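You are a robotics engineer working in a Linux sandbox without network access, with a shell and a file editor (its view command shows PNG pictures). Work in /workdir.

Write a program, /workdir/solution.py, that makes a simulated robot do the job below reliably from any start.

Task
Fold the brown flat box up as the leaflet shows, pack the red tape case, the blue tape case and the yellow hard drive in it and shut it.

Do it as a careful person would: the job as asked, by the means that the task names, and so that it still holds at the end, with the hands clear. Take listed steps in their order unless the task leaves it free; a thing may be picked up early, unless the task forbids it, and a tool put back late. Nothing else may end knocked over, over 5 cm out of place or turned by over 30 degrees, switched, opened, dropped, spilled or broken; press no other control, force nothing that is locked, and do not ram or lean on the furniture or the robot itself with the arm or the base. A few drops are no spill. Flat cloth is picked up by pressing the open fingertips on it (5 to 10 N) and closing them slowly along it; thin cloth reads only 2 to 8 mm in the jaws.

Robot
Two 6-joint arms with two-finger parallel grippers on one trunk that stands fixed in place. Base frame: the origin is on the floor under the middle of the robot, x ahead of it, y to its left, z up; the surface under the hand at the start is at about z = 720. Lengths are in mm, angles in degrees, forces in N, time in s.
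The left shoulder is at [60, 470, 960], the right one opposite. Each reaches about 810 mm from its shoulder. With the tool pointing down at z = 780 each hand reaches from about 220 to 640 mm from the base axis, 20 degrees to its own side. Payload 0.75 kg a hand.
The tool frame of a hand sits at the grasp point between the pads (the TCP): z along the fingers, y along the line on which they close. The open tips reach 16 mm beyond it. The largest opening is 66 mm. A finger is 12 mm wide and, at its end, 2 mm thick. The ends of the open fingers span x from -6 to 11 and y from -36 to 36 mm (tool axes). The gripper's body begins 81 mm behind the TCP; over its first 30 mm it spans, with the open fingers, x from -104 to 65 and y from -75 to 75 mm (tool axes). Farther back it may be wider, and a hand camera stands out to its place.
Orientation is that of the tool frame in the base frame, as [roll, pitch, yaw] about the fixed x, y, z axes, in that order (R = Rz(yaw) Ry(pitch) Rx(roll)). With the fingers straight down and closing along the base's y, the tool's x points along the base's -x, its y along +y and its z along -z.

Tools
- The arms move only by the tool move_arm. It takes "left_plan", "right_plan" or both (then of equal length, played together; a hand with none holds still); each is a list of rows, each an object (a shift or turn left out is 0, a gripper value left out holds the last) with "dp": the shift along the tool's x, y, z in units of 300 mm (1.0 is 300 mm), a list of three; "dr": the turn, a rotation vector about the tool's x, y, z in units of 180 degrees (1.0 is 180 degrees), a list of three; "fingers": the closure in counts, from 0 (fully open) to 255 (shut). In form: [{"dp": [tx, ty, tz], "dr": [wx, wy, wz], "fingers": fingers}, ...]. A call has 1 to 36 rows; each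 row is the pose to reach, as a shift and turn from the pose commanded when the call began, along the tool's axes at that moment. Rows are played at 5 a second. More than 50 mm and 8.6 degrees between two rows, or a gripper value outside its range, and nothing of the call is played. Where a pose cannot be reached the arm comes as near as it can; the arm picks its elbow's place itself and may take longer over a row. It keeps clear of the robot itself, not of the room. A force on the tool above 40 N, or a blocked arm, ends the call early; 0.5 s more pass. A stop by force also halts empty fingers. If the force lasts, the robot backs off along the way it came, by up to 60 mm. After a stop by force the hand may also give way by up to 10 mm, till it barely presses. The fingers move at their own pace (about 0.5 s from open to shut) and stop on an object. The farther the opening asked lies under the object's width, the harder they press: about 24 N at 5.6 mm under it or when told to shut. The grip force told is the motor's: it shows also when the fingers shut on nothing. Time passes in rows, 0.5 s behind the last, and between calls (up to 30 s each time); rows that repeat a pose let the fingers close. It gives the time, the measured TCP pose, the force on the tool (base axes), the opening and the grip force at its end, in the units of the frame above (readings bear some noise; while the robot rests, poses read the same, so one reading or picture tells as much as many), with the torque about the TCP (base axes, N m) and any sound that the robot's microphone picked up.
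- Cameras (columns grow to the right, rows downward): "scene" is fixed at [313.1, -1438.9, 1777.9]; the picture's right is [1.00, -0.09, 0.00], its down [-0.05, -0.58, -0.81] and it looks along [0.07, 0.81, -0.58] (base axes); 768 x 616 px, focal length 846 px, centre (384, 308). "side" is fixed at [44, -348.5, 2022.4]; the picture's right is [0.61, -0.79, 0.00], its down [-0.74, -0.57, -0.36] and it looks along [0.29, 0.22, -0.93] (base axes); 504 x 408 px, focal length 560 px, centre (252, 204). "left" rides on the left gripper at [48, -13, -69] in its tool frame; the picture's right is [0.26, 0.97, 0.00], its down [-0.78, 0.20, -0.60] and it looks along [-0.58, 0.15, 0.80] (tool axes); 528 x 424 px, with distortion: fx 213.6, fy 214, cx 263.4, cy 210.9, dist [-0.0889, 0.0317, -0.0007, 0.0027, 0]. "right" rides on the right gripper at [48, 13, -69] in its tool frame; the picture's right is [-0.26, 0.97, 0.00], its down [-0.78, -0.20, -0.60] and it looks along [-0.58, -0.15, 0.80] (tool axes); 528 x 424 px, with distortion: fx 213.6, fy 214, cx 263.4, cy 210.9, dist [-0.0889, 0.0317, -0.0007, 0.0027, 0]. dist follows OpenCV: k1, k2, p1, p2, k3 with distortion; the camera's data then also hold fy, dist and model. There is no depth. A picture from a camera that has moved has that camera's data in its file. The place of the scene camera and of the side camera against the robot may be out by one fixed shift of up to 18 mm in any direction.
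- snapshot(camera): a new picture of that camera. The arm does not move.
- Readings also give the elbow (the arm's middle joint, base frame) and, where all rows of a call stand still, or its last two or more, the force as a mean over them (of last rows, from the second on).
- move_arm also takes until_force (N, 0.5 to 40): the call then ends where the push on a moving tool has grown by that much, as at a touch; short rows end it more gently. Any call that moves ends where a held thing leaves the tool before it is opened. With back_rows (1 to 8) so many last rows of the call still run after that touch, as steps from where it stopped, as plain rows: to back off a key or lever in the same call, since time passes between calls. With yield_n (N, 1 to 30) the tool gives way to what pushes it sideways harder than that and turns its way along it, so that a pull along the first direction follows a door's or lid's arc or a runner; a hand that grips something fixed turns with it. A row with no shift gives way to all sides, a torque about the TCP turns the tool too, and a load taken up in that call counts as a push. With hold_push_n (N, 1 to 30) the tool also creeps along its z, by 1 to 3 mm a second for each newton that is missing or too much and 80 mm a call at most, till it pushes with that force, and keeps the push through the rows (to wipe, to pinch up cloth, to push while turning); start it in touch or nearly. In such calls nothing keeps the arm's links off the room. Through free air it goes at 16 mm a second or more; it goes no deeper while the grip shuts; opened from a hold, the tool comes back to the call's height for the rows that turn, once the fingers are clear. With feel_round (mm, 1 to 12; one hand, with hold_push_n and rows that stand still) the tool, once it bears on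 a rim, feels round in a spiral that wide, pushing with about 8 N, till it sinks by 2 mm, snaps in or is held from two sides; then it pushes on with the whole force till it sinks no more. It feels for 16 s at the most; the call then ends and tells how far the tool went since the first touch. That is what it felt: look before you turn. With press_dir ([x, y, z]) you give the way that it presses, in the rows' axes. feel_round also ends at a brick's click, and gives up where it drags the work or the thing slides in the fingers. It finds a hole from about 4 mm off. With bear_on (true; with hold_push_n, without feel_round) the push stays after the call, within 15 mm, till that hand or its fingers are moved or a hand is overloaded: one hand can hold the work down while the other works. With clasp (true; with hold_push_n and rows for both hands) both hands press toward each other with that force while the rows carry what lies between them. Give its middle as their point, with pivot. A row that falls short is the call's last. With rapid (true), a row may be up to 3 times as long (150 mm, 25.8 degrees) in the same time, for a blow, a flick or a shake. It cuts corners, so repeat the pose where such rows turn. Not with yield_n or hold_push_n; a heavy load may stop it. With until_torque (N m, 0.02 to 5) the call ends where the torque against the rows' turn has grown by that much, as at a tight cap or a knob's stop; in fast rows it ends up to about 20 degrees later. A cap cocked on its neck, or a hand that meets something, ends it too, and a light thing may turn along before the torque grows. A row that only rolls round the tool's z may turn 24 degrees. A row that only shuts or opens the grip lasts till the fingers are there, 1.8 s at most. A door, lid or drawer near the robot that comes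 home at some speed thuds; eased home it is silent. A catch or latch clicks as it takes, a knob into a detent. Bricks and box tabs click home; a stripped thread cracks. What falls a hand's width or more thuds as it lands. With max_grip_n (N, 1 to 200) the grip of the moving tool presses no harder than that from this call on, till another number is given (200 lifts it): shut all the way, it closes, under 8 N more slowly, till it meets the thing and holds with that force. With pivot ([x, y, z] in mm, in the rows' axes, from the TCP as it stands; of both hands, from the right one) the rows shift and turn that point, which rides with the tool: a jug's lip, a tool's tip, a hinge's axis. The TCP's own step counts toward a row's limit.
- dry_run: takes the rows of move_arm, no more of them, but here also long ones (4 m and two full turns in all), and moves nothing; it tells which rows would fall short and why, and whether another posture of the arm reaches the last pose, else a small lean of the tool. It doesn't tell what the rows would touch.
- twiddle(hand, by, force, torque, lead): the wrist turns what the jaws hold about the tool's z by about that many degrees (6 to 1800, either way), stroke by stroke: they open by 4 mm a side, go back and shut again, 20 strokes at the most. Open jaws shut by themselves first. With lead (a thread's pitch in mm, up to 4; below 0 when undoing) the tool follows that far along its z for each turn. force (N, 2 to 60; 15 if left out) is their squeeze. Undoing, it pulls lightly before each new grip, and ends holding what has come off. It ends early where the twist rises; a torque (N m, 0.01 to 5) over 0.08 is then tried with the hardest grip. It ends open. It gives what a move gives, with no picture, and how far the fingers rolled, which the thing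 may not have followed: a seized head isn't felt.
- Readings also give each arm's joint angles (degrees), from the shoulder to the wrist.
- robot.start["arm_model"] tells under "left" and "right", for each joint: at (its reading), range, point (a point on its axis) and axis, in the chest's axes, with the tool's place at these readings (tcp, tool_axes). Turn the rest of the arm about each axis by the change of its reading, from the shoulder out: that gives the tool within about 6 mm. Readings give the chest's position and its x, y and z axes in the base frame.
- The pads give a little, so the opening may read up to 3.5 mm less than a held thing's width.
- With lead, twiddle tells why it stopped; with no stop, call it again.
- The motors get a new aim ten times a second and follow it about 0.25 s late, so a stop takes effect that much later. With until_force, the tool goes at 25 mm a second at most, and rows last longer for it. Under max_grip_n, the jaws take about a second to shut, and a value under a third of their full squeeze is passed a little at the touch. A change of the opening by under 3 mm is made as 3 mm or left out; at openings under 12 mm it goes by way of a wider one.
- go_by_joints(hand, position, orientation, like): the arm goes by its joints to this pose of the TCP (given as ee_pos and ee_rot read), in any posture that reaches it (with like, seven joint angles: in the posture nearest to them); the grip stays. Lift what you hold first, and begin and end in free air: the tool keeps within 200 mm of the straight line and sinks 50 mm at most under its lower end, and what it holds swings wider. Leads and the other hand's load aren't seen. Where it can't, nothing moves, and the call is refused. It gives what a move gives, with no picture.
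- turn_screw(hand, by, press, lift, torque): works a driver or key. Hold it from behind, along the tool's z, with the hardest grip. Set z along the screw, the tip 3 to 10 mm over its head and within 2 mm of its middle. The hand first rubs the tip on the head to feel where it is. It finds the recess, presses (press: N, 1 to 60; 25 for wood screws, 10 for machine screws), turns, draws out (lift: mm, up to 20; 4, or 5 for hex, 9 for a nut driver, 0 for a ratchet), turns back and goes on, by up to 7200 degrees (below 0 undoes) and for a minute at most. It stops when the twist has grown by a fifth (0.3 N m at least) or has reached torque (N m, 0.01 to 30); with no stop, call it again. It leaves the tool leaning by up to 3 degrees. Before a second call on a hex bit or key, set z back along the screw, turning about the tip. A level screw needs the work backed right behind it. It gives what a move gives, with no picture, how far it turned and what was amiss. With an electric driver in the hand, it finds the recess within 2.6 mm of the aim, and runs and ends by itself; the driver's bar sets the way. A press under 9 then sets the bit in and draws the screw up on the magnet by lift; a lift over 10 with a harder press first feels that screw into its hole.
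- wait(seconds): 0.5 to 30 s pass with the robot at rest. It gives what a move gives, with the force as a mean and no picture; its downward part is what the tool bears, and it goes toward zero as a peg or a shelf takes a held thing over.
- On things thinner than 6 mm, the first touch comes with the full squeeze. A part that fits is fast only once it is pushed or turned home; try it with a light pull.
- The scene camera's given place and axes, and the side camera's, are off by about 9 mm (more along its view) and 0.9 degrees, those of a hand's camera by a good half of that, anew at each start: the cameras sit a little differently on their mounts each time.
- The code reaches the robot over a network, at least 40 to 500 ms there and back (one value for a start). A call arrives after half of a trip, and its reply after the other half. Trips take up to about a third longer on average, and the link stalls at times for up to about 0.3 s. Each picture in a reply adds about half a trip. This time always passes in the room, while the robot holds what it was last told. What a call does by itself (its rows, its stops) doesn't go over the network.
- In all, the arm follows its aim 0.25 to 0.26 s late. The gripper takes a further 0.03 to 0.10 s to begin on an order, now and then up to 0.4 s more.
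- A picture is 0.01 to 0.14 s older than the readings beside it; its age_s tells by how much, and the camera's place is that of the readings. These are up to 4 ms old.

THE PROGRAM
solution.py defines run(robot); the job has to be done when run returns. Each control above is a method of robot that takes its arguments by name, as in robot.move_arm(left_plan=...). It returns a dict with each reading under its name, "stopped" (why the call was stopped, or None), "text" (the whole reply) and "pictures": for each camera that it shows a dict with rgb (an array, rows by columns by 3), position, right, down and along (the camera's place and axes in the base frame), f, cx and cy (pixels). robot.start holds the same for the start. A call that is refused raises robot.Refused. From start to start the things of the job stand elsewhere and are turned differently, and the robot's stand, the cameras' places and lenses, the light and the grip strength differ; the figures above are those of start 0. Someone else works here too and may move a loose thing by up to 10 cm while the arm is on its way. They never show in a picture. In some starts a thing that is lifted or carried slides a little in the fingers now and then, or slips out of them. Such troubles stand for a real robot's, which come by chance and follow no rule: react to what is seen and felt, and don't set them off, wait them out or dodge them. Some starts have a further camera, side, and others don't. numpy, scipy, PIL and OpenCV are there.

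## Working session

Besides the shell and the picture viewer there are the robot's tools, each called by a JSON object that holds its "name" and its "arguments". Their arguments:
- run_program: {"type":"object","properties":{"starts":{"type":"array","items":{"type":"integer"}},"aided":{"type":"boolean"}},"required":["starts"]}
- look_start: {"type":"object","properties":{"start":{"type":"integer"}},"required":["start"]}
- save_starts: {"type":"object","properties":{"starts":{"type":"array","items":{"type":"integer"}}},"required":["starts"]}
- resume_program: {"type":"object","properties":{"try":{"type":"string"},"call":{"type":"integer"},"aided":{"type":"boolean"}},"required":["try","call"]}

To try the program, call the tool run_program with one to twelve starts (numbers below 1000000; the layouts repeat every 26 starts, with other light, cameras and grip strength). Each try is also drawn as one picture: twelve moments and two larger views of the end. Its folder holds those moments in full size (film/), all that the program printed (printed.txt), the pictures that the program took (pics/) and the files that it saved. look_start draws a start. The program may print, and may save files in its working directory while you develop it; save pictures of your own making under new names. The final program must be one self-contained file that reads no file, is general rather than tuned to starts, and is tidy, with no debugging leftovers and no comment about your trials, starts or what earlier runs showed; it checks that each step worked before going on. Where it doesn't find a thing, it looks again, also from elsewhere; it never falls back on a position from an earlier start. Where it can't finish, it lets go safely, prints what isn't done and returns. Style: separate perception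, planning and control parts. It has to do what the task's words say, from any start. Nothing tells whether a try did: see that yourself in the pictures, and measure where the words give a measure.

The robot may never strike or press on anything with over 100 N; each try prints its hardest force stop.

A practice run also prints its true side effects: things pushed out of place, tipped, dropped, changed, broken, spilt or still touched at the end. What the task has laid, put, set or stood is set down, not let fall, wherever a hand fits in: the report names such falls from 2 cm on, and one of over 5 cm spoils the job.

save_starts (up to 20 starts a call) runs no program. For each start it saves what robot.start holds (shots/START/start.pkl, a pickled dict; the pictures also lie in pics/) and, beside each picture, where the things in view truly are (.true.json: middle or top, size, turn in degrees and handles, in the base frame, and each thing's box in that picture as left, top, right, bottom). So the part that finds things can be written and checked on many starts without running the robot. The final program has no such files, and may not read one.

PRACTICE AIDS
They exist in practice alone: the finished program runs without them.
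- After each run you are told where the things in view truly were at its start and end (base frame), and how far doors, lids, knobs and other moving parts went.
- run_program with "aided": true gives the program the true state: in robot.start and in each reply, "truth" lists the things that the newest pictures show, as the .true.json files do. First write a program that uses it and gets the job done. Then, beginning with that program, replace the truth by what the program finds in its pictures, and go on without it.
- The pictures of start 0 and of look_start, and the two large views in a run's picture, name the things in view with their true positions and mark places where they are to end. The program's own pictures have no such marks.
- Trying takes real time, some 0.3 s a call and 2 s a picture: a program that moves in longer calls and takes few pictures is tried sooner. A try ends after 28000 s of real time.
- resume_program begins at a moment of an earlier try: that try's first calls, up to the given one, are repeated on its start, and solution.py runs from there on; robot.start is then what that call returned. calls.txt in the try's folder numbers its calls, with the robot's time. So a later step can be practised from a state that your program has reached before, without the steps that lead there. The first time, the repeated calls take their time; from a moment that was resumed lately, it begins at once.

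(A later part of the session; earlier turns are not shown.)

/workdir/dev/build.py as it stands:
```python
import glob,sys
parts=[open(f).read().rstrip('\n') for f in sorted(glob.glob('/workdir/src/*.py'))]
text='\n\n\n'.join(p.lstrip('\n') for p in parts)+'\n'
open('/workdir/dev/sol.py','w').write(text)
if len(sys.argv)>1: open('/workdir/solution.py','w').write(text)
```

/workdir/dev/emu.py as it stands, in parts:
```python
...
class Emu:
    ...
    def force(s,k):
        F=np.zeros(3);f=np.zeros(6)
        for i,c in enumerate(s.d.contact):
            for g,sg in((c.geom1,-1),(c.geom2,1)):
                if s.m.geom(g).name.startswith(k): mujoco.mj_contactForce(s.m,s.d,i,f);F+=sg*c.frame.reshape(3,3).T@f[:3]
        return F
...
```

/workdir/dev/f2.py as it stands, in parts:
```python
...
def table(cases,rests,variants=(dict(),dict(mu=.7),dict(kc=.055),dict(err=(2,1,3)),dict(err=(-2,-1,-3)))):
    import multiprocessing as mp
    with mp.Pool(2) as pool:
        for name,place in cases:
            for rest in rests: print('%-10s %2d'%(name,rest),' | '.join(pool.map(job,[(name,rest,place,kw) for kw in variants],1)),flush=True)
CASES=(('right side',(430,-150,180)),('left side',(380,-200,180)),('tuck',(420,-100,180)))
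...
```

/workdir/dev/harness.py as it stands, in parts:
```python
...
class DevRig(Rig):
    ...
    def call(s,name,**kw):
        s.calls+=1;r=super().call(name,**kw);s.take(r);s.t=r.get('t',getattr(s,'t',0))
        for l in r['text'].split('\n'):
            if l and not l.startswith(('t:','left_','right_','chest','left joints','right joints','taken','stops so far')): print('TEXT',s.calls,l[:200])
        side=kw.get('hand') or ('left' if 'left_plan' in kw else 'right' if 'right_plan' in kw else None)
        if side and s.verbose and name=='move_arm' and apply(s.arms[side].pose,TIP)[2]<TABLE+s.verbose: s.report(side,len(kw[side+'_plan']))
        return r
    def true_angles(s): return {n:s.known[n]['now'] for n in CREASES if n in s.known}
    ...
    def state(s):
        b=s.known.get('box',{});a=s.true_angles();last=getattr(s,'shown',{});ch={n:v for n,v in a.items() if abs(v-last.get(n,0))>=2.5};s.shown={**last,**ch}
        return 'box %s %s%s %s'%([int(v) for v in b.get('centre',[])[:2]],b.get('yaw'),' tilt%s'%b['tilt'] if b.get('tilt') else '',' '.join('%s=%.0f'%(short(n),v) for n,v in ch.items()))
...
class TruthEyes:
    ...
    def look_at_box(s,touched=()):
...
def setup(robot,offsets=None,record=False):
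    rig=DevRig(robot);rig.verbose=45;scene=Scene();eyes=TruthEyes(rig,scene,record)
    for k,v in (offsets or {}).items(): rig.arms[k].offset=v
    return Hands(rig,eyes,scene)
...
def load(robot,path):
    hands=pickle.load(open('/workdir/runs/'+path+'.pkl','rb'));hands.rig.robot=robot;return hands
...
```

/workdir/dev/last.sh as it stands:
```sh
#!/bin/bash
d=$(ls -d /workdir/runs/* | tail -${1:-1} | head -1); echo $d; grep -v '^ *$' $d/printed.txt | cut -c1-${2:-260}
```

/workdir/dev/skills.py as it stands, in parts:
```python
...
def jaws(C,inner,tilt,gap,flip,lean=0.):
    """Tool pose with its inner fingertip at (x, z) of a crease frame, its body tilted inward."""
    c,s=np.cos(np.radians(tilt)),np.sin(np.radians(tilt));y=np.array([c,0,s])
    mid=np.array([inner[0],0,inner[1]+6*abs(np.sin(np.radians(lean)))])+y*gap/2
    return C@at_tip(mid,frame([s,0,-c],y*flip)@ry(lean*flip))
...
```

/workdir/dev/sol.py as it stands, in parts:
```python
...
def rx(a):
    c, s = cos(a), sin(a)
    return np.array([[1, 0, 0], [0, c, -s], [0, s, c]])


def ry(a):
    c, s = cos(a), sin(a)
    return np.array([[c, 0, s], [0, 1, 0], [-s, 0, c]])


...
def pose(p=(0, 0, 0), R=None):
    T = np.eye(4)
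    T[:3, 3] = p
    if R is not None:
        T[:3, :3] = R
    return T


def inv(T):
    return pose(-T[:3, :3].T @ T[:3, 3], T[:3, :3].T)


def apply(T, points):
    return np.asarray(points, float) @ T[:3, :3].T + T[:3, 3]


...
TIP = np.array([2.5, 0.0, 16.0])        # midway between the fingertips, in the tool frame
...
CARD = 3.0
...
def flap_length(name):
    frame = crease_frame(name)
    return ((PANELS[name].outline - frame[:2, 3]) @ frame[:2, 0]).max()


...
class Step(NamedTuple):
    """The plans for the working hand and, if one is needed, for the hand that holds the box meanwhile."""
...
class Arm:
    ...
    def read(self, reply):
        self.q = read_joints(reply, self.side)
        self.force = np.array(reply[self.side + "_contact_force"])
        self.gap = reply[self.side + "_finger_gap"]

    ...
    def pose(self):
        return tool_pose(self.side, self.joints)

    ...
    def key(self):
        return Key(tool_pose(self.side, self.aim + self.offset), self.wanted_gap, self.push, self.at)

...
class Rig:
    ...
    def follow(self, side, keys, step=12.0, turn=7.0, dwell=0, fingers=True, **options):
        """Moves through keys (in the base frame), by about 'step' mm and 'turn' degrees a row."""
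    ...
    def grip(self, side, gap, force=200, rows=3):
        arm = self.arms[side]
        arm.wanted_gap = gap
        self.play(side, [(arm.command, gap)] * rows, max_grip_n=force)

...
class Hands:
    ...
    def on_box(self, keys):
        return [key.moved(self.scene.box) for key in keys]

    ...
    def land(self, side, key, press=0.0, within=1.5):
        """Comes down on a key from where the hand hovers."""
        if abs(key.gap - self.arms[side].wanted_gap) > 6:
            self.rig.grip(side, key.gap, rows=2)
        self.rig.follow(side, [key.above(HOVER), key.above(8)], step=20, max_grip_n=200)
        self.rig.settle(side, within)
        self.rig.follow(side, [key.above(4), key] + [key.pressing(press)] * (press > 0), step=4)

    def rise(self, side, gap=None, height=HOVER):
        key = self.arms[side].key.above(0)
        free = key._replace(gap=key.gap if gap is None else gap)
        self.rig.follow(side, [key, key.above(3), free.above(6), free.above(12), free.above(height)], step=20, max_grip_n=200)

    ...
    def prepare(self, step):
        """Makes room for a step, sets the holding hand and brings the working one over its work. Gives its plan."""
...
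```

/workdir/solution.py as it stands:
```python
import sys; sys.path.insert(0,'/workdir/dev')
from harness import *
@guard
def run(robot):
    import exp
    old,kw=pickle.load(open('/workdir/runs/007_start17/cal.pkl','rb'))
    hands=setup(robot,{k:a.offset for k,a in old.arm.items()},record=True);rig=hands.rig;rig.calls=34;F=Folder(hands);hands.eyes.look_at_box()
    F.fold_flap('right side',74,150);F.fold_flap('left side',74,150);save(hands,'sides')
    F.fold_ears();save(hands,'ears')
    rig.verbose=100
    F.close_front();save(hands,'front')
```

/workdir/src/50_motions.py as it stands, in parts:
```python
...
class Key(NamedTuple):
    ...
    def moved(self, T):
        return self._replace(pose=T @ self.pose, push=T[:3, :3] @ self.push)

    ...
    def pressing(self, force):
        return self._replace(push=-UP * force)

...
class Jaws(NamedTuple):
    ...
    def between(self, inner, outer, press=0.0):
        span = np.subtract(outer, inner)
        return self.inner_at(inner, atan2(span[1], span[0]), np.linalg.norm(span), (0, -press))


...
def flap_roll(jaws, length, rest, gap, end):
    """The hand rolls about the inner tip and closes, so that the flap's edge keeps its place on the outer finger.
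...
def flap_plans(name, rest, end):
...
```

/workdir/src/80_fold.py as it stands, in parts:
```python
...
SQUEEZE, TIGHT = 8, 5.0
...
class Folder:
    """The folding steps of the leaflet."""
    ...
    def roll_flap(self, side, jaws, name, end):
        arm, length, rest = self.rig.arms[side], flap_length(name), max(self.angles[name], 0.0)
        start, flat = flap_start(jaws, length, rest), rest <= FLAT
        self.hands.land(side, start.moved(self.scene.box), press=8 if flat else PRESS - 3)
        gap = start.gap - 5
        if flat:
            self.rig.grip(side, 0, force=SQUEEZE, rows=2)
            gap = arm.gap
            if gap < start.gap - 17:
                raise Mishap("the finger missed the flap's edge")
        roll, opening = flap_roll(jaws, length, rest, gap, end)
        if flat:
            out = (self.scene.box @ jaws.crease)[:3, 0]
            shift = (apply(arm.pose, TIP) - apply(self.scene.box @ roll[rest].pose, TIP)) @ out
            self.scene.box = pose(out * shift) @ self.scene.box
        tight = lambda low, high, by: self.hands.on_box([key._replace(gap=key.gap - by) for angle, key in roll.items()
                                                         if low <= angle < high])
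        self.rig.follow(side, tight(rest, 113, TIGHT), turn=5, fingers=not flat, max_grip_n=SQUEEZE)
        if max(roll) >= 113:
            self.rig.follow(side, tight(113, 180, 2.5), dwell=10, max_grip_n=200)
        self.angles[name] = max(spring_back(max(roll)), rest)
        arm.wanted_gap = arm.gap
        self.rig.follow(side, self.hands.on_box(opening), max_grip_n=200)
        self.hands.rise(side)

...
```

```bash
cd /workdir; python3 - <<'E'
s=open('src/80_fold.py').read()
s=s.replace("""        self.rig.follow(side, tight(rest, 113, TIGHT), turn=5, fingers=not flat, max_grip_n=SQUEEZE)""","""        self.rig.follow(side, tight(rest, 113, 8 if flat else TIGHT), turn=5, max_grip_n=SQUEEZE)""")
s=s.replace("""        arm.wanted_gap = arm.gap
        self.rig.follow(side, self.hands.on_box(opening)""","""        self.rig.follow(side, self.hands.on_box(opening)""")
open('src/80_fold.py','w').write(s)
E
python3 dev/build.py; cd dev; time python3 -c "
from f2 import *
table(CASES,(0,19,45))"
```

```text
right side  0  46> 20 d 4 F26 |  46> 20 d 4 F25 |  46> 20 d 4 F25 |  41> 16 d 6 F24 |  46> 20 d 6 F26
right side 19  86> 45 d 2 F26 |  85> 44 d 3 F27 |  86> 45 d 2 F27 |  83> 43 d16 F26 |  88> 46 d 2 F28
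right side 45 140> 79 d 5 F27 | 140> 80 d 5 F28 | 140> 80 d 4 F32 | 138> 79 d 5 F27 | 112> 61 d 1 F33
left side   0  45> 19 d 5 F31 |  44> 19 d 5 F32 |  45> 19 d 4 F32 |  41> 16 d 8 F36 |  46> 20 d 4 F38
left side  19  72> 36 d14 F29 |  68> 34 d14 F30 |  74> 37 d14 F28 |  71> 35 d16 F26 |  19> 19! d 1 F40
left side  45  94> 86! d21 F44 | 137> 78 d 8 F29 | 137> 79 d 8 F28 |  95> 85! d22 F41 | 109> 59 d 1 F29
tuck        0  46> 20 d 2 F26 |  46> 19 d 3 F27 |  46> 19 d 1 F26 |  41> 16 d 5 F25 |  46> 20 d 2 F29
tuck       19 102> 55 d 2 F27 | 100> 53 d 4 F30 | 102> 54 d 9 F26 | 138> 78 d 2 F28 | 106> 57 d 1 F32
tuck       45 145> 83 d 3 F26 | 140> 80 d 5 F27 | 136> 78 d13 F29 | 136> 77 d 6 F27 | 144> 82 d 3 F26
real	1m0.191s
user	1m42.714s
sys	0m0.162s
```

{"name": "resume_program", "arguments": {"try": "007_start17", "call": 34, "aided": true}}

```text
start 17: the program ran to its end; ended at 234 s after 163 calls; force stops 0; side effects: none; picture: runs/019_start17/film.png
truly, at the start (base frame, mm): brown flat box middle [400.0, -77.0, 721.0], turned -178.0 degrees; red tape case middle [481.0, 347.0, 740.0], turned 28.0 degrees; brown flat box inside top [400.0, -79.0, 723.0], turned -178.0 degrees; blue tape case middle [521.0, 272.0, 740.0], turned 28.0 degrees; yellow hard drive middle [561.0, 197.0, 740.0], turned 28.0 degrees; brown flat box right side middle [277.0, -81.0, 721.0], turned to 0.0 degrees (shut 90.0, open 0.0); brown flat box right front ear middle [274.0, 19.0, 721.0], turned to -0.0 degrees (shut 90.0, open 0.0); brown flat box right back ear middle [280.0, -178.0, 721.0], turned to 0.0 degrees (shut 90.0, open 0.0); brown flat box front wall middle [397.0, 21.0, 721.0], turned to -0.0 degrees (shut 90.0, open 0.0); brown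 flat box wall top middle [397.0, 46.0, 721.0], turned to -0.0 degrees (shut 90.0, open 0.0); brown flat box back wall middle [403.0, -176.0, 721.0], turned to -0.0 degrees (shut 90.0, open 0.0); brown flat box inner wall middle [396.0, 70.0, 721.0], turned to 0.0 degrees (shut 90.0, open 0.0); brown flat box right lid wing middle [293.0, -275.0, 721.0], turned to 0.0 degrees (shut 90.0, open 0.0); brown flat box lid middle [406.0, -269.0, 721.0], turned to 0.0 degrees (shut 90.0, open 0.0); brown flat box left side middle [523.0, -74.0, 721.0], turned to 0.0 degrees (shut 90.0, open 0.0); small work board middle [521.0, 272.0, 726.0], turned 28.0 degrees
truly, at the end (base frame, mm): brown flat box middle [430.0, -65.0, 721.0], turned -178.0 degrees; red tape case middle [481.0, 347.0, 740.0], turned 28.0 degrees; brown flat box inside top [430.0, -66.0, 723.0], turned -178.0 degrees; blue tape case middle [521.0, 272.0, 740.0], turned 28.0 degrees; yellow hard drive middle [561.0, 197.0, 740.0], turned 28.0 degrees; brown flat box right side middle [312.0, -69.0, 736.0], turned to 40.4 degrees (shut 90.0, open 0.0); brown flat box right back ear middle [315.0, -166.0, 736.0], turned to 0.5 degrees (shut 90.0, open 0.0); brown flat box back wall middle [433.0, -163.0, 722.0], turned to 0.0 degrees (shut 90.0, open 0.0); brown flat box right front ear middle [309.0, 32.0, 735.0], turned to 0.2 degrees (shut 90.0, open 0.0); brown flat box right lid wing middle [323.0, -262.0, 722.0], turned to 0.2 degrees (shut 90.0, open 0.0); brown flat box front wall middle [426.0, 33.0, 722.0], turned to 0.4 degrees (shut 90.0, open 0.0); brown flat box lid middle [436.0, -256.0, 722.0], turned to -0.0 degrees (shut 90.0, open 0.0); brown flat box wall top middle [426.0, 58.0,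 722.0], turned to 0.1 degrees (shut 90.0, open 0.0); brown flat box inner wall middle [425.0, 83.0, 722.0], turned to 0.1 degrees (shut 90.0, open 0.0); brown flat box left side middle [553.0, -61.0, 722.0], turned to 0.2 degrees (shut 90.0, open 0.0); brown flat box left back ear middle [556.0, -158.0, 722.0], turned to 0.6 degrees (shut 90.0, open 0.0)
truly, parts that move: brown flat box right side turns from 90 (shut) to 0 (open) degrees: 0 at the start, 0 to 84.1 on the way, 40.4 at the end; brown flat box right front ear turns from 90 (shut) to 0 (open) degrees: -0 at the start, -0 to 0.2 on the way, 0.2 at the end; brown flat box right back ear turns from 90 (shut) to 0 (open) degrees: 0 at the start, 0 to 0.5 on the way, 0.5 at the end; brown flat box front wall turns from 90 (shut) to 0 (open) degrees: -0 at the start, -0 to 0.4 on the way, 0.4 at the end; brown flat box wall top turns from 90 (shut) to 0 (open) degrees: -0 at the start, -0 to 0.1 on the way, 0.1 at the end; brown flat box back wall turns from 90 (shut) to 0 (open) degrees: -0 at the start, -0 to 0.2 on the way, 0 at the end; brown flat box inner wall turns from 90 (shut) to 0 (open) degrees: 0 at the start, 0 to 0.1 on the way, 0.1 at the end; brown flat box right lid wing turns from 90 (shut) to 0 (open) degrees: 0 at the start, 0 to 0.2 on the way, 0.2 at the end
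```

```bash
cd /workdir; dev/last.sh 1 200 | head -120
```

```text
/workdir/runs/019_start17
44 r4 tip [117 -2 11] miss [-1 -2 2] F [-1 -1 2] gap 66 | box [400, -77] -178.0 
45 r1 tip [119 1 7] miss [1 1 -3] F [1 1 2] gap 66 | box [400, -77] -178.0 
46 r1 tip [120 2 7] miss [2 2 -3] F [-1 -1 -3] gap 66 | box [400, -77] -178.0 
47 r1 tip [117 1 9] miss [-1 1 -1] F [-1 -2 -3] gap 66 | box [400, -77] -178.0 
48 r4 tip [117 2 2] miss [-1 2 0] F [-2 -2 15] gap 66 | box [400, -77] -178.0 
49 r2 tip [114 1 2] miss [-1 2 0] F [-0 -1 13] gap 59 | box [397, -77] -178.0 
50 r11 tip [104 2 15] miss [-3 2 -2] F [1 3 20] gap 46 | box [396, -77] -178.0 
51 r4 tip [113 2 21] miss [-3 -0 1] F [-7 -4 1] gap 66 | box [400, -75] -178.0 
56 look box [400, -75] -178.0 
62 r4 tip [119 -0 10] miss [1 -0 0] F [0 1 1] gap 66 | box [400, -75] -178.0 
63 r4 tip [120 1 1] miss [1 1 -0] F [-0 -0 12] gap 66 | box [400, -75] -178.0 
64 r2 tip [119 1 1] miss [1 1 -0] F [1 0 16] gap 64 | box [400, -75] -178.0 
65 r11 tip [110 1 16] miss [-2 1 -1] F [3 3 20] gap 52 | box [398, -75] -178.0 
66 r3 tip [115 1 19] miss [-2 -0 1] F [-5 -4 2] gap 66 | box [401, -73] -178.0 
71 look box [401, -73] -178.0 
77 r4 tip [118 0 9] miss [-0 0 -0] F [1 1 2] gap 66 | box [401, -73] -178.0 
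78 r4 tip [118 -1 2] miss [0 -1 0] F [-3 -3 10] gap 66 | box [401, -73] -178.0 
79 r2 tip [115 -1 2] miss [2 -1 0] F [1 -2 16] gap 59 | box [396, -73] -178.0 
80 r11 tip [106 -1 15] miss [-2 0 -2] F [-0 0 17] gap 46 | box [394, -73] -178.0 
81 r4 tip [114 -1 21] miss [-3 -1 1] F [-6 -6 2] gap 66 | box [399, -73] -178.0 
86 look box [398, -73] -178.0 
92 r4 tip [118 -0 9] miss [-0 -0 -0] F [-0 1 0] gap 66 | box [398, -73] -178.0 
93 r4 tip [118 -1 1] miss [-0 -1 -0] F [-2 -3 12] gap 66 | box [399, -72] -178.0 
94 r2 tip [117 -0 1] miss [-0 -1 -0] F [-2 -3 12] gap 65 | box [398, -72] -178.0 
95 r11 tip [108 -1 16] miss [-1 0 -1] F [1 2 19] gap 52 | box [395, -73] -178.0 
96 r3 tip [114 -0 20] miss [-1 -1 1] F [-3 -3 4] gap 66 | box [399, -72] -178.0 
101 look box [399, -72] -178.0 
107 r4 tip [119 1 9] miss [1 1 -0] F [0 2 2] gap 66 | box [399, -72] -178.0 
108 r1 tip [118 -2 9] miss [0 -2 -0] F [2 4 2] gap 66 | box [399, -72] -178.0 
109 r1 tip [117 -1 10] miss [-1 -1 0] F [-4 -4 -2] gap 66 | box [399, -72] -178.0 
110 r1 tip [118 1 9] miss [0 1 -1] F [-1 -3 -3] gap 66 | box [399, -72] -178.0 
111 r4 tip [118 1 2] miss [0 1 0] F [0 -2 12] gap 66 | box [399, -72] -178.0 
112 r2 tip [118 1 1] miss [1 1 -0] F [0 -1 15] gap 65 | box [398, -72] -178.0 
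113 r11 tip [108 1 16] miss [-2 2 -1] F [1 2 19] gap 51 | box [396, -72] -178.0 
114 r3 tip [114 1 19] miss [-2 1 1] F [-3 -3 3] gap 66 | box [399, -71] -178.0 
119 look box [399, -71] -178.0 
125 r4 tip [118 -1 11] miss [0 -1 2] F [1 0 1] gap 66 | box [399, -71] -178.0 
126 r1 tip [118 -1 9] miss [-0 -1 -1] F [0 0 2] gap 66 | box [399, -71] -178.0 
127 r4 tip [118 0 2] miss [0 0 0] F [-0 -1 14] gap 66 | box [399, -71] -178.0 
128 r2 tip [118 0 2] miss [0 0 0] F [2 1 14] gap 65 | box [399, -71] -178.0 
129 r11 tip [108 1 16] miss [-2 1 -1] F [0 2 19] gap 51 | box [397, -72] -178.0 
130 r3 tip [115 1 19] miss [-2 -0 1] F [-6 -4 2] gap 66 | box [400, -71] -178.0 
135 look box [400, -71] -178.0 
141 r4 tip [119 2 8] miss [1 2 -1] F [1 2 2] gap 66 | box [400, -71] -178.0 
142 r1 tip [119 -0 9] miss [1 -0 -1] F [1 4 2] gap 66 | box [400, -71] -178.0 
143 r4 tip [119 -2 2] miss [1 -2 0] F [-3 -4 15] gap 66 | box [400, -71] -178.0 
144 r2 tip [115 -2 2] miss [1 -2 0] F [1 1 12] gap 57 | box [396, -70] -178.0 
145 r11 tip [105 -2 15] miss [-2 -0 -2] F [0 -0 17] gap 45 | box [394, -71] -177.0 
146 r4 tip [114 -2 21] miss [-3 -1 1] F [-6 -5 1] gap 66 | box [398, -70] -178.0 
151 look box [398, -71] -178.0 
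158 r4 tip [-1 1 11] miss [-1 1 -0] F [1 0 2] gap 0 | box [398, -71] -178.0 
159 r4 tip [-0 2 3] miss [-1 2 0] F [0 -0 21] gap 0 | box [398, -70] -178.0 
160 r4 tip [-0 2 3] miss [9 -3 0] F [11 7 18] gap 0 | box [408, -66] -177.0 
161 r2 tip [-0 2 3] miss [8 -3 0] F [11 6 18] gap 0 | box [409, -66] -177.0 
173 r4 tip [119 1 9] miss [0 1 -0] F [1 2 2] gap 64 | box [410, -66] -178.0 
174 r4 tip [118 -0 2] miss [0 -0 0] F [-2 -2 17] gap 64 | box [410, -66] -178.0 
175 r2 tip [115 -0 2] miss [1 -0 0] F [-0 1 14] gap 56 | box [407, -66] -177.0 
176 r11 tip [110 -0 17] miss [0 -0 0] F [4 3 20] gap 50 | box [407, -66] -177.0 rs=47
177 r5 tip [117 0 22] miss [-3 -1 1] F [-6 -6 2] gap 66 | box [412, -65] -177.0 rs=20
182 look box [411, -65] -177.0 
188 r4 tip [118 31 12] miss [2 1 -0] F [2 3 2] gap 66 | box [411, -65] -177.0 
189 r1 tip [117 30 11] miss [1 -0 -1] F [2 3 2] gap 66 | box [411, -65] -177.0 
190 r5 tip [116 30 4] miss [0 0 -0] F [-5 -6 15] gap 66 | box [411, -65] -177.0 
191 r14 tip [98 30 21] miss [-1 1 0] F [6 5 23] gap 44 | box [410, -66] -177.0 rs=84
192 r6 tip [121 30 28] miss [-5 -1 0] F [-6 -4 1] gap 65 | box [430, -65] -178.0 rs=40
197 look box [430, -65] -178.0 
Traceback (most recent call last):
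  File "/workdir/dev/harness.py", line 66, in run
    try: main(robot)
         ~~~~^^^^^^^
  File "solution.py", line 8, in run
    F.fold_flap('right side',74,150);F.fold_flap('left side',74,150);save(hands,'sides')
    ~~~~~~~~~~~^^^^^^^^^^^^^^^^^^^^^
  File "/workdir/dev/sol.py", line 1128, in fold_flap
    self.until(lambda: self.angles[name] >= goal, attempt, f"fold the {name} up", 9)
    ~~~~~~~~~~^^^^^^^^^^^^^^^^^^^^^^^^^^^^^^^^^^^^^^^^^^^^^^^^^^^^^^^^^^^^^^^^^^^^^^
  File "/workdir/dev/sol.py", line 1118, in until
    raise Stuck(f"could not {what}")
sol.Stuck: could not fold the right side up
```

```bash
cd /workdir; cat dev/skills.py; for i in 3 2; do dev/last.sh $i 180 | head -40; done
```

```text
from exp import *
def crease_frame(B,name,along=0.):
    """Frame on a crease at table level: x out over the flap, y along the crease, z up."""
    _,point,axis,_=PANELS[name];y=-np.array([axis[0],axis[1],0.]);x=np.cross(y,[0,0,1])
    return B@pose(np.array([point[0],point[1],0.])+np.abs(y)*along,np.c_[x,y,[0,0,1.]])
def jaws(C,inner,tilt,gap,flip,lean=0.):
    """Tool pose with its inner fingertip at (x, z) of a crease frame, its body tilted inward."""
    c,s=np.cos(np.radians(tilt)),np.sin(np.radians(tilt));y=np.array([c,0,s])
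    mid=np.array([inner[0],0,inner[1]+6*abs(np.sin(np.radians(lean)))])+y*gap/2
    return C@at_tip(mid,frame([s,0,-c],y*flip)@ry(lean*flip))
def between(C,a,b,flip,lean=0.):
    d=np.subtract(b,a);return jaws(C,a,np.degrees(np.arctan2(d[1],d[0])),np.hypot(*d),flip,lean)
def arc(r,angle,out=0.):
    """Point of a flap at radius r, lying 'out' beyond its middle plane on the outer side."""
    c,s=np.cos(np.radians(angle)),np.sin(np.radians(angle));return np.array([r*c+out*s,CARD/2+r*s-out*c])
def land(rig,side,T,gap,press,height=55):
    rig.move(side,up(T,height),fingers=counts(gap),max_grip_n=200);rig.move(side,up(T,8),step=20);rig.settle(side)
    rig.move(side,[up(T,4),T],step=3)
    if press: rig.move(side,[T]*2,push=[0,0,-press])
def lift_flap(rig,side,C,L,flip,lean=0.,D=10.,top=44,squeeze=10,press=13):
    A=rig.arm[side];a=np.array([-D,CARD]);land(rig,side,between(C,a,[L+5,0],flip,lean),L+5+D,press)
    rig.grip(side,255,rows=4,max_grip_n=squeeze);report(rig,'shut',side,C)
    a[0]=L-A.gap;C=C@pose([apply(inv(C)@A.T,[2.5,0,TIP])[0]+A.gap/2-L,0,0])
    rig.move(side,[between(C,a,arc(L,th,1.5),flip,lean) for th in np.linspace(0,top,12)[1:]],turn=5,push=[0,0,-press-4],hold=8);report(rig,'roll',side,C)
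    return C,a
def set_down_flap(rig,side,C,a,L,flip,lean=0.,top=44,rest=19):
    A=rig.arm[side]
    rig.move(side,[between(C,a,arc(L,th,1.5),flip,lean) for th in np.linspace(top,rest,5)[1:]],turn=6,push=[0,0,-6])
    rig.move(side,up(A.goal,12),fingers=counts(min(A.gap+12,66)),push=[0,0,0],max_grip_n=200);rig.move(side,up(A.goal,45));report(rig,'rest',side,C)
def stand_flap(rig,side,C,L,rest,flip,lean=0.,over=35,squeeze=20,hold=4):
    A=rig.arm[side];e=arc(L,rest,1.5);gap=e[0]+12;z=CARD+.5
    land(rig,side,jaws(C,[-5,z],0,gap,flip,lean),gap,0)
    rig.grip(side,255,rows=3,max_grip_n=200);report(rig,'shut',side,C)
    h=e[1]-z;way=[]
    for th in np.linspace(rest,90,14)[1:]:
        e=arc(L,th,1.5);g=h/np.tan(np.radians(th))+3;way.append(jaws(C,[e[0]-g,e[1]-h-2],0,g,flip,lean))
    rig.move(side,way,hold=1);report(rig,'stood',side,C)
    T=A.goal;H=lambda t:C@pose([0,0,1.5],ry(-t))@pose([0,0,-1.5])@inv(C)@T
    rig.move(side,[H(t) for t in np.linspace(0,over,7)[1:]],turn=6,push=[0,0,-4],hold=hold,max_grip_n=200);report(rig,'over',side,C)
    rig.move(side,[H(t) for t in np.linspace(over,-8,7)[1:]],turn=8,push=[0,0,0])
    rig.move(side,up(A.goal,2),fingers=counts(40),hold=1);rig.move(side,up(A.goal,45));report(rig,'rest',side,C)
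def flatten_flap(rig,side,C,L,rest,flip,lean=0.,end=165,press=16,hold=10):
    A=rig.arm[side];e=arc(L,rest,1.5);D=min(L+5,61-e[0]);a=np.array([-D,CARD]);r=min(L-12,D-14)
    land(rig,side,jaws(C,a,0,65,flip,lean),65,press)
    b0=np.array([e[0]+2,CARD]);B=[b0+(arc(r,100,1.5)-b0)*t for t in np.linspace(0,1,7)[1:]]+[arc(r,th,1.5) for th in np.linspace(100,end,10)[1:]]
    G=[np.hypot(*(b-a)) for b in B]
    rig.move(side,[between(C,a,b,flip,lean) for b in B],fingers=[counts(g-2.5) for g in G],turn=9,hold=hold);report(rig,'flat',side,C)
    rig.move(side,[between(C,a,b,flip,lean) for b in B[::-2]][:5],fingers=[counts(g) for g in G[::-2]][:5],turn=9,push=[0,0,-8]);report(rig,'back',side,C)
    rig.move(side,up(A.goal,12),fingers=counts(62),push=[0,0,0]);rig.move(side,up(A.goal,45));report(rig,'rest',side,C)
/workdir/runs/017_start17
75 hold | box [416, -73, 721] -179.0 t0 | sideR=81 bearR=-7 fearR=-7 | r tip [0.8 1.  3. ] err [ 0.8  1.  -0. ] rot [ 0.1  0.1 -0. ] F [ 0.7  0.  24.3] gap 0.0/26
78 dragged | box [373, -92, 721] -177.0 t0 | sideR=81 bearR=-7 fearR=-7 | r tip [44.1 20.5 68.9] err [ 0.   1.9 -4.1] rot [ 0.1  0.3 -0.1] F [-1.   0.4 -2.3] gap 0.0/25
87 shut | box [375, -92, 721] -177.0 t0 | sideR=81 bearR=-7 | r tip [19.   0.6  1.5] err [-0.2  0.6 -0. ] rot [ 0.  -0.1  0.2] F [ 3.2  1.9 20.9] gap 51.7/9
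88 roll | box [372, -95, 721] -178.0 t0 | sideL=17 sideR=81 bearR=-7 | r tip [ 3.5 -3.8  9.3] err [-8.6 -3.8 -7.5] rot [-1.3  0.3  0.4] F [3.  2.7 6.7] gap 17.5/0
91 rest | box [382, -93, 721] -177.0 t0 | sideL=13 sideR=81 bearR=-7 | r tip [15.5 -1.7 59.3] err [-1.2 -1.7 -6.4] rot [-0.6  0.5 -0. ] F [-0.4 -0.9 -3.1] gap 12.0/0
99 shut | box [378, -94, 721] -177.0 t0 | sideL=15 sideR=81 bearR=-7 | r tip [27.3  1.9  8.5] err [4.9 1.9 5. ] rot [ 1.1 -0.5 -0.1] F [ 3.8  2.  11.4] gap 19.9/34
100 stood | box [367, -95, 721] -177.0 t0 | sideL=15 sideR=80 bearR=-7 | r tip [-0.5 -1.9 30.6] err [-0.5 -1.9 -6. ] rot [-0.2  0.4 -0. ] F [ 6.   5.2 -2.6] gap 0.0/26
101 over | box [367, -95, 721] -177.0 t0 | sideL=15 sideR=80 bearR=-7 | r tip [-23.6  -3.5  21.5] err [-3.4 -3.5 -8.8] rot [-0.8  0.5 -0.1] F [ 2.8  3.9 -2.9] gap 0.0/26
104 rest | box [367, -95, 721] -177.0 t0 | sideL=15 sideR=80 bearR=-7 | r tip [ 3.4 -1.6 75.4] err [-1.5 -1.6 -7.9] rot [-0.8  0.4  0.1] F [-0.7  0.  -1.5] gap 40.0/0
STOP 110 stopped in row 2 (right hand): the force on the tool passed its limit at 40 N (the readings are from after the stop); the commanded pose is now the measured one
110 flat | box [361, -95, 721] -177.0 t0 | sideL=17 sideR=80 bearR=-7 | r tip [13.1 -1.2  3.5] err [0. 0. 0.] rot [0. 0. 0.] F [ 0.  -0.9  1.9] gap 46.4/2
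111 back | box [336, -92, 721] -177.0 t0 | sideL=37 sideR=80 bearR=-7 | r tip [-3.8  3.  16.8] err [ 5.4  3.  12.2] rot [ 0.8 -0.7  0.3] F [-0.7 -3.   9.5] gap 21.2/6
113 rest | box [336, -92, 721] -177.0 t0 | sideL=17 sideR=80 bearR=-7 | r tip [-5.7  3.1 69.8] err [3.6 3.1 8.2] rot [ 0.5 -0.7 -0.1] F [-1.2 -0.3 -2.9] gap 62.3/0
saved sideL at call 113
118 hold | box [336, -92, 721] -177.0 t0 | sideL=17 fearR=-7 sideR=80 | l tip [   0.9 -149.     5.2] err [0.9 1.  0.1] rot [-0.1  0.   0.2] F [ 4.7 -7.3 16.3] gap 0.0/25
TEXT 120 right hand out of reach, approached as far as the arm can: row 6 (row 6: the arm would meet the robot's body; short by 10.0 mm and 1.0 degrees)
Traceback (most recent call last):
  File "/workdir/dev/exp.py", line 30, in run
    try: main(robot)
         ~~~~^^^^^^^
  File "solution.py", line 16, in run
    for name in ('fearR','bearR','fearL','bearL'): sweep_ear(rig,R,B,name,stick(R,ear_axes(B,name)[0],25 if name[-1]=='L' else 0))
                                                   ~~~~~~~~~^^^^^^^^^^^^^^^^^^^^^^^^^^^^^^^^^^^^^^^^^^^^^^^^^^^^^^^^^^^^^^^^^^^^^^
  File "/workdir/dev/e4.py", line 19, in sweep_ear
    rig.move(side,[up(rig.arm[side].goal,0),up(f(-50),50),f(-50)],fingers=255)
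    ~~~~~~~~^^^^^^^^^^^^^^^^^^^^^^^^^^^^^^^^^^^^^^^^^^^^^^^^^^^^^^^^^^^^^^^^^^
  File "/workdir/dev/ctl.py", line 89, in move
    return s.play({side:c+[c[-1]]*hold},{side:fingers},**kw)
           ~~~~~~^^^^^^^^^^^^^^^^^^^^^^^^^^^^^^^^^^^^^^^^^^^
  File "/workdir/dev/ctl.py", line 79, in play
    r=s.call('move_arm',**args,**kw)
  File "/workdir/dev/ctl.py", line 56, in call
    if 'out of reach' in r['text'] and name=='move_arm': raise RuntimeError('fell short')
                                                         ^^^^^^^^^^^^^^^^^^^^^^^^^^^^^^^^
RuntimeError: fell short
/workdir/runs/018_start17
gap 0.0 45.4
gap 66.0 46.2
46 r4 tip [118 -0 10] miss [0 -0 0] F [0 1 1] gap 66 | box [400, -77] -178.0 
47 r5 tip [119 2 1] miss [1 1 -0] F [-1 -3 23] gap 66 | box [400, -77] -178.0 
48 r2 tip [119 2 1] miss [1 1 -0] F [-2 -3 23] gap 65 | box [400, -77] -178.0 
49 r9 tip [109 2 15] miss [-2 2 -2] F [1 3 18] gap 51 | box [398, -77] -178.0 
50 r3 tip [115 2 19] miss [-2 -0 1] F [-4 -5 3] gap 66 | box [402, -76] -178.0 
55 look box [402, -76] -178.0 
61 r4 tip [119 -0 9] miss [1 -0 -0] F [1 0 2] gap 66 | box [402, -76] -178.0 
62 r5 tip [119 0 2] miss [1 0 0] F [-4 -4 23] gap 66 | box [402, -76] -178.0 
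63 r2 tip [118 0 2] miss [2 1 0] F [-1 -2 22] gap 64 | box [400, -76] -178.0 
64 r9 tip [108 0 16] miss [-3 1 -2] F [0 2 18] gap 50 | box [399, -76] -178.0 
65 r3 tip [115 -0 20] miss [-2 -0 1] F [-4 -4 2] gap 66 | box [402, -75] -178.0 
70 look box [402, -75] -178.0 
76 r4 tip [119 -1 11] miss [1 -1 1] F [1 1 2] gap 66 | box [402, -75] -178.0 
77 r5 tip [120 1 2] miss [2 1 0] F [-4 -4 24] gap 66 | box [402, -75] -178.0 
78 r2 tip [115 1 2] miss [0 2 0] F [-4 -3 23] gap 57 | box [399, -76] -178.0 
79 r9 tip [106 1 16] miss [-3 2 -1] F [-1 4 19] gap 45 | box [398, -76] -178.0 rs=6
80 r4 tip [114 1 21] miss [-4 -1 1] F [-7 -6 2] gap 66 | box [403, -74] -179.0 
85 look box [402, -74] -179.0 
91 r4 tip [120 2 9] miss [2 2 -1] F [1 1 2] gap 66 | box [402, -74] -179.0 
92 r1 tip [117 -2 9] miss [-1 -2 -1] F [2 3 1] gap 66 | box [402, -74] -179.0 
93 r1 tip [118 0 9] miss [0 0 -0] F [1 2 -2] gap 66 | box [402, -74] -179.0 
94 r5 tip [117 -1 2] miss [-1 -1 0] F [-6 -7 23] gap 65 | box [402, -74] -178.0 
95 r2 tip [115 -2 2] miss [0 -0 0] F [-1 -3 21] gap 61 | box [399, -74] -178.0 
96 r9 tip [106 -1 16] miss [-2 1 -1] F [1 3 18] gap 49 | box [397, -74] -178.0 
97 r4 tip [113 -1 20] miss [-2 -1 1] F [-5 -4 3] gap 66 | box [401, -73] -179.0 
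102 look box [401, -73] -179.0 
108 r4 tip [118 -0 10] miss [1 -0 0] F [1 1 1] gap 66 | box [401, -73] -179.0 
109 r5 tip [119 1 2] miss [1 1 0] F [-3 -3 22] gap 66 | box [401, -73] -179.0 
110 r2 tip [118 1 2] miss [1 1 0] F [-2 -0 24] gap 65 | box [400, -74] -179.0 
111 r9 tip [108 2 16] miss [-2 2 -2] F [1 3 19] gap 51 | box [398, -74] -179.0 
112 r3 tip [115 2 20] miss [-2 0 1] F [-5 -3 1] gap 66 | box [402, -73] -179.0 
117 look box [402, -73] -179.0 
123 r4 tip [118 1 10] miss [0 1 0] F [1 2 2] gap 66 | box [402, -73] -179.0 
124 r5 tip [119 -0 2] miss [1 -0 0] F [-5 -5 22] gap 65 | box [402, -73] -179.0 
125 r2 tip [117 -0 2] miss [2 0 0] F [-2 -2 22] gap 61 | box [399, -73] -179.0 
126 r9 tip [108 -0 16] miss [-2 1 -1] F [1 2 18] gap 49 | box [398, -73] -179.0 
127 r4 tip [115 -0 21] miss [-2 -1 1] F [-5 -5 2] gap 66 | box [401, -72] -179.0 
```

```bash
cd /workdir; ls runs/019_start17 runs/019_start17/pics | head -30; sed -n 44,58p runs/019_start17/calls.txt | cut -c1-200
```

```text
runs/019_start17:
calls.txt
film
film.png
pics
printed.txt
solution.py

runs/019_start17/pics:
043_scene.json
043_scene.png
044_left.json
044_left.png
045_right.json
045_right.png
046_scene.json
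046_scene.png
047_side.json
047_side.png
049_left.json
049_left.png
050_right.json
050_right.png
051_scene.json
051_scene.png
052_side.json
052_side.png
065_left.json
065_left.png
066_right.json
44 49.2 s move_arm
45 50.1 s move_arm
46 51.0 s move_arm
47 51.9 s move_arm
48 53.3 s move_arm
49 59.2 s move_arm
50 62.1 s move_arm
51 63.6 s move_arm
52 65.9 s move_arm
53 66.1 s snapshot
54 66.3 s snapshot
55 66.6 s snapshot
56 66.8 s snapshot
57 68.5 s go_by_joints
58 68.7 s snapshot
```

```bash
cd /workdir; grep -h -E "^[0-9]+ (shut|roll|pinch|lift)" runs/0{08,09,10,11,12,13,14,15,16,17}*/printed.txt | cut -c1-220 | head -40; cat runs/009_start17/solution.py | head -40
```

```text
42 roll 5 | box [398, -77, 721] -178.0 t0 | rs=5 | r tip [119.7   0.6   3.6] err [3.8 0.6 0.2] F [-5.5 -5.9 15.4] gap 53.6
43 roll 10 | box [398, -77, 721] -178.0 t0 | rs=10 | r tip [119.3   0.4   5.6] err [3.7 0.4 0.3] F [-5.  -5.2 14.9] gap 53.4
44 roll 15 | box [398, -77, 721] -178.0 t0 | rs=14 | r tip [118.7   0.3   7.1] err [ 3.4  0.3 -0. ] F [-5.8 -4.5 16.3] gap 53.0
45 roll 20 | box [398, -77, 721] -178.0 t0 | rs=18 | r tip [118.4   0.2   9.1] err [3.7 0.2 0.2] F [-6.9 -5.8 14.8] gap 52.7
46 roll 30 | box [398, -77, 721] -178.0 t0 | rs=28 | r tip [116.7   0.3  12.5] err [3.6 0.3 0.1] F [-6.7 -6.3 15.5] gap 51.8
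47 roll 40 | box [398, -77, 721] -178.0 t0 | rs=38 | r tip [114.6   0.3  15.5] err [3.7 0.3 0. ] F [-8.2 -6.4 15.2] gap 50.8
48 roll 50 | box [399, -77, 721] -178.0 t0 | rs=48 | r tip [111.7   0.1  18.3] err [3.5 0.1 0.2] F [-7.9 -8.9 16.7] gap 49.2
41 rolled | box [388, -78, 722] -177.0 t0 |  | r tip [108.5   5.6   8. ] err [  1.4   5.6 -12.3] F [-4.3 -4.4  2.5] gap 0.0
41 roll | box [398, -77, 721] -178.0 t0 | rs=4 | r tip [119.5   0.5   3.5] err [1.6 0.5 0.2] rot [ 0.2 -0.1 -0.2] F [-2.4 -3.1 13.2] gap 53.6/5
42 roll | box [398, -77, 721] -178.0 t0 | rs=10 | r tip [119.3   0.3   5.5] err [1.6 0.3 0.2] rot [ 0.   0.3 -0.2] F [-4.6 -5.2 14.6] gap 53.4/4
43 roll | box [396, -77, 721] -178.0 t0 |  | r tip [115.4   0.9   6.4] err [-1.9  0.9 -0.7] rot [ 0.2 -0.1 -0.3] F [0.1 0.1 9.4] gap 41.2/0
44 rolled | box [383, -78, 722] -176.0 t0 |  | r tip [108.7   5.7   7.9] err [  1.6   5.7 -12.5] rot [0.4 1.1 0.8] F [-6.  -4.5  2.2] gap 0.0/26
43 shut | box [398, -77, 721] -178.0 t0 |  | r tip [120.   -0.6   1.8] err [ 0.5 -0.6  0.3] rot [ 0.1 -0.3 -0.2] F [ 1.2  2.4 19.8] gap 53.8/9
44 roll 27 | box [398, -77, 721] -178.0 t0 | rs=28 | r tip [117.7  -0.4  11.9] err [ 1.6 -0.4  0.4] rot [ 0.3  0.1 -0.2] F [-4.5 -1.9 14.5] gap 52.0/8
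45 roll 45 | box [398, -77, 721] -178.0 t0 | rs=44 | r tip [116.2  -0.5  17.3] err [ 3.9 -0.5  0.2] rot [-0.3  0.2 -0.4] F [-7.2 -5.  16.9] gap 45.8/7
46 roll 57 | box [397, -80, 722] -178.0 t0 | rs=18 | r tip [109.2   5.7   6.5] err [  0.4   5.7 -13.6] rot [0.1 1.2 0.6] F [-0.6 -0.5  1.9] gap 0.0/10
56 shut | box [395, -80, 721] -177.0 t0 | rs=18 | r tip [116.9   0.5   3.1] err [-2.5  0.5  0.1] rot [ 0.4 -0.  -0.5] F [ 2.4 -0.7 16. ] gap 50.8/10
57 roll 42 | box [396, -80, 721] -177.0 t0 | rs=44 | r tip [114.7   0.7  11.4] err [0.2 0.7 0.2] rot [-0.1  0.1 -0.4] F [-3.9 -6.8 17.8] gap 46.7/7
58 roll 60 | box [397, -80, 721] -178.0 t0 | rs=56 | r tip [114.8   0.4  15.4] err [ 4.1  0.4 -0.8] rot [-0.1  0.6 -0.8] F [-7.8 -6.6 17. ] gap 39.5/6
59 roll 69 | box [398, -80, 721] -178.0 t0 | rs=62 | r tip [113.2  -0.1  17.2] err [ 5.  -0.1 -1. ] rot [-0.5  0.6 -0.6] F [-9.1 -6.6 17.1] gap 37.4/9
70 shut | box [405, -81, 721] -178.0 t0 | rs=32 ls=1 | r tip [115.1   0.7   3. ] err [-2.1  0.7 -0. ] rot [0.3 0.  0.1] F [ 2.3 -0.5 16.6] gap 45.1/9
71 roll 55 | box [406, -81, 721] -178.0 t0 | rs=56 ls=1 | r tip [116.4   0.7   9.6] err [ 3.9  0.7 -0.6] rot [-0.6  0.5 -0.4] F [-6.4 -5.1 16.1] gap 33.1/8
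72 roll 73 | box [407, -81, 721] -178.0 t0 | rs=71 ls=1 | r tip [113.4   0.6  13.7] err [ 4.5  0.6 -0.6] rot [-0.4  0.7 -0.5] F [-8.2 -5.  17.4] gap 31.9/9
73 roll 82 | box [407, -80, 721] -178.0 t0 | rs=80 ls=1 | r tip [111.    0.5  15.6] err [ 4.3  0.5 -0.3] rot [-0.4  0.7 -0.3] F [-9.5 -7.2 16.7] gap 31.1/9
82 shut | box [410, -83, 721] -179.0 t0 | rs=73 ls=1 | r tip [107.2   3.3   2.8] err [-7.8  3.3 -0.2] rot [ 0.8  0.2 -0.3] F [ 4.   0.8 14.6] gap 21.4/6
82 roll 72 | box [410, -83, 721] -179.0 t0 | rs=73 ls=1 | r tip [107.2   3.3   2.8] err [-7.8  3.3 -0.2] rot [ 0.8  0.2 -0.3] F [ 4.   0.8 14.6] gap 21.4/6
82 roll 72 | box [410, -83, 721] -179.0 t0 | rs=73 ls=1 | r tip [107.2   3.3   2.8] err [-7.8  3.3 -0.2] rot [ 0.8  0.2 -0.3] F [ 4.   0.8 14.6] gap 21.4/6
82 roll 72 | box [410, -83, 721] -179.0 t0 | rs=73 ls=1 | r tip [107.2   3.3   2.8] err [-7.8  3.3 -0.2] rot [ 0.8  0.2 -0.3] F [ 4.   0.8 14.6] gap 21.4/6
42 shut | box [398, -77, 721] -178.0 t0 |  | r tip [18.3  0.4  1.7] err [-1.   0.4  0.2] rot [-0.  -0.1 -0.1] F [-0.4 -0.2 19.2] gap 50.9/8
43 roll | box [398, -77, 721] -178.0 t0 | sideR=44 | r tip [12.6  0.6 17.3] err [0.1 0.6 0.5] rot [ 0.4  0.3 -0.2] F [-6.  -5.4 21.1] gap 46.6/7
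53 shut | box [409, -76, 721] -179.0 t0 | sideR=15 | r tip [22.6 -1.2  4.7] err [ 0.3 -1.2  1.2] rot [ 0.1 -0.1 -0.2] F [-3.2 -3.5 10.5] gap 34.4/17
87 shut | box [375, -92, 721] -177.0 t0 | sideR=81 bearR=-7 | r tip [19.   0.6  1.5] err [-0.2  0.6 -0. ] rot [ 0.  -0.1  0.2] F [ 3.2  1.9 20.9] gap 51.7/9
88 roll | box [372, -95, 721] -178.0 t0 | sideL=17 sideR=81 bearR=-7 | r tip [ 3.5 -3.8  9.3] err [-8.6 -3.8 -7.5] rot [-1.3  0.3  0.4] F [3.  2.7 6.7] gap 17.5/0
99 shut | box [378, -94, 721] -177.0 t0 | sideL=15 sideR=81 bearR=-7 | r tip [27.3  1.9  8.5] err [4.9 1.9 5. ] rot [ 1.1 -0.5 -0.1] F [ 3.8  2.  11.4] gap 19.9/34
import sys; sys.path.insert(0,'/workdir/dev')
from exp import *
@guard
def run(robot):
    rig,kw=load(robot,'008_start17/pressed');B=kw['B'];R='right'
    a=np.array([90,0,3.]);b=np.array([151,0,0.])
    flip=best_flip(R,lambda s:span(B,a,b,s))
    rig.grip(R,255,rows=8,max_grip_n=6);a[0]=91
    way=[span(B,a,[101.5+43.5*np.cos(np.radians(th)),0,43.5*np.sin(np.radians(th))],flip) for th in range(5,61,5)]
    rig.move(R,way,turn=4,hold=1);report(rig,'rolled',R,B)
    rig.move(R,[rig.arm[R].goal]*2,push=[0,0,0]);rig.grip(R,0,max_grip_n=200);report(rig,'released',R,B)
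    rig.call('wait',seconds=20);report(rig,'waited',R,B)
    V=lambda x,z:B@at_tip([x,0,z],frame([0,0,-1],[flip,0,0]))
    rig.move(R,[V(122,25),V(122,8)],step=8);report(rig,'straddle',R,B)
    way=[V(101.5+20*(1-t),8+10*t) for t in np.linspace(0,1,11)[1:]]
    rig.play({R:rig.arm[R].commands(way)},{R:[counts(g) for g in np.linspace(60,0,10)]},max_grip_n=12);report(rig,'closed',R,B)
    rig.grip(R,255,rows=4);report(rig,'closed',R,B)
    G=lambda th:on_panel(B,{'sideR':th},'sideR',(118,0),(-1,0),-flip)
    last=90
    for th in (90,105,120,135):
        rig.move(R,[G(t) for t in np.linspace(last,th,5)],turn=4,hold=1);report(rig,'bent %d'%th,R,B)
        rig.grip(R,0);report(rig,'released',R,B)
        last=max(90,th-25);rig.move(R,G(last));report(rig,'back',R,B)
        if th==120: rig.call('wait',seconds=30);report(rig,'waited',R,B);save(rig,'side',B=B)
        if th<135: rig.grip(R,255,rows=6)
    rig.move(R,up(rig.arm[R].goal,60));rig.call('wait',seconds=30);report(rig,'waited',R,B);rig.look('scene')
```

```bash
cd /workdir; cat > solution.py <<'E'
import sys; sys.path.insert(0,'/workdir/dev')
from harness import *
@guard
def run(robot):
    import exp
    old,kw=pickle.load(open('/workdir/runs/007_start17/cal.pkl','rb'))
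    hands=setup(robot,{k:a.offset for k,a in old.arm.items()});rig=hands.rig;rig.calls=34;F=Folder(hands);hands.eyes.look_at_box();S=hands.scene
    name='right side';L=flap_length(name)
    plan=hands.prepare(Step(list(flap_plans(name,0,150))));side,jaws=plan.side,plan.style;arm=rig.arms[side];rig.verbose=0
    for mode,dz in (('B',0),('C',0),('D',0),('B',1.5),('B',-1.5),('C',1.5),('C',-1.5),('D',1.5),('D',-1.5),('C',-3),('C',3)):
        hands.eyes.look_at_box();out=[]
        say=lambda w:out.append('%s g%.1f/%.0f Fz%.0f a%.0f'%(w,arm.gap,r()['right_grasp_force'],arm.force[2],rig.true_angles()[name]))
        r=lambda:rig.call('wait',seconds=.5)
        tilt=lambda key:key._replace(pose=key.pose@pose(TIP,rx(-jaws.flip*dz*0))@pose(-TIP))
        C=jaws.crease;E=C@pose([15,0,1.5],ry(-dz))@pose([-15,0,-1.5])@inv(C)
        B=lambda keys:[k.moved(S.box@E) for k in keys]
        start=jaws.between((L+5-62,CARD),(L+5,0));t0=rig.t
        hands.land(side,B([start])[0],press=6 if mode=='B' else 15)
        if mode=='B':
            rig.grip(side,start.gap-9,rows=2);say('pre')
            rig.follow(side,[arm.key.pressing(19)]);rig.grip(side,0,force=12,rows=1)
        elif mode=='C': rig.grip(side,0,force=13,rows=1)
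        else: rig.grip(side,start.gap-13,force=13,rows=3)
        say('shut');gap=arm.gap
        roll,opening=flap_roll(jaws,L,0,gap,150)
        o=(S.box@jaws.crease)[:3,0];S.box=pose(o*((apply(arm.pose,TIP)-apply(S.box@roll[0].pose,TIP))@o))@S.box
        rig.follow(side,B([roll[a] for a in (0,5,10,15,20)]),turn=5,fingers=False);say('roll')
        rig.follow(side,B([roll[a] for a in (10,0)]),turn=5,fingers=False)
        arm.wanted_gap=arm.gap;hands.rise(side,62,20)
        print(mode,dz,'t%.0f'%(rig.t-t0),' | '.join(out),rig.state())
E
```

```text
(no output)
```

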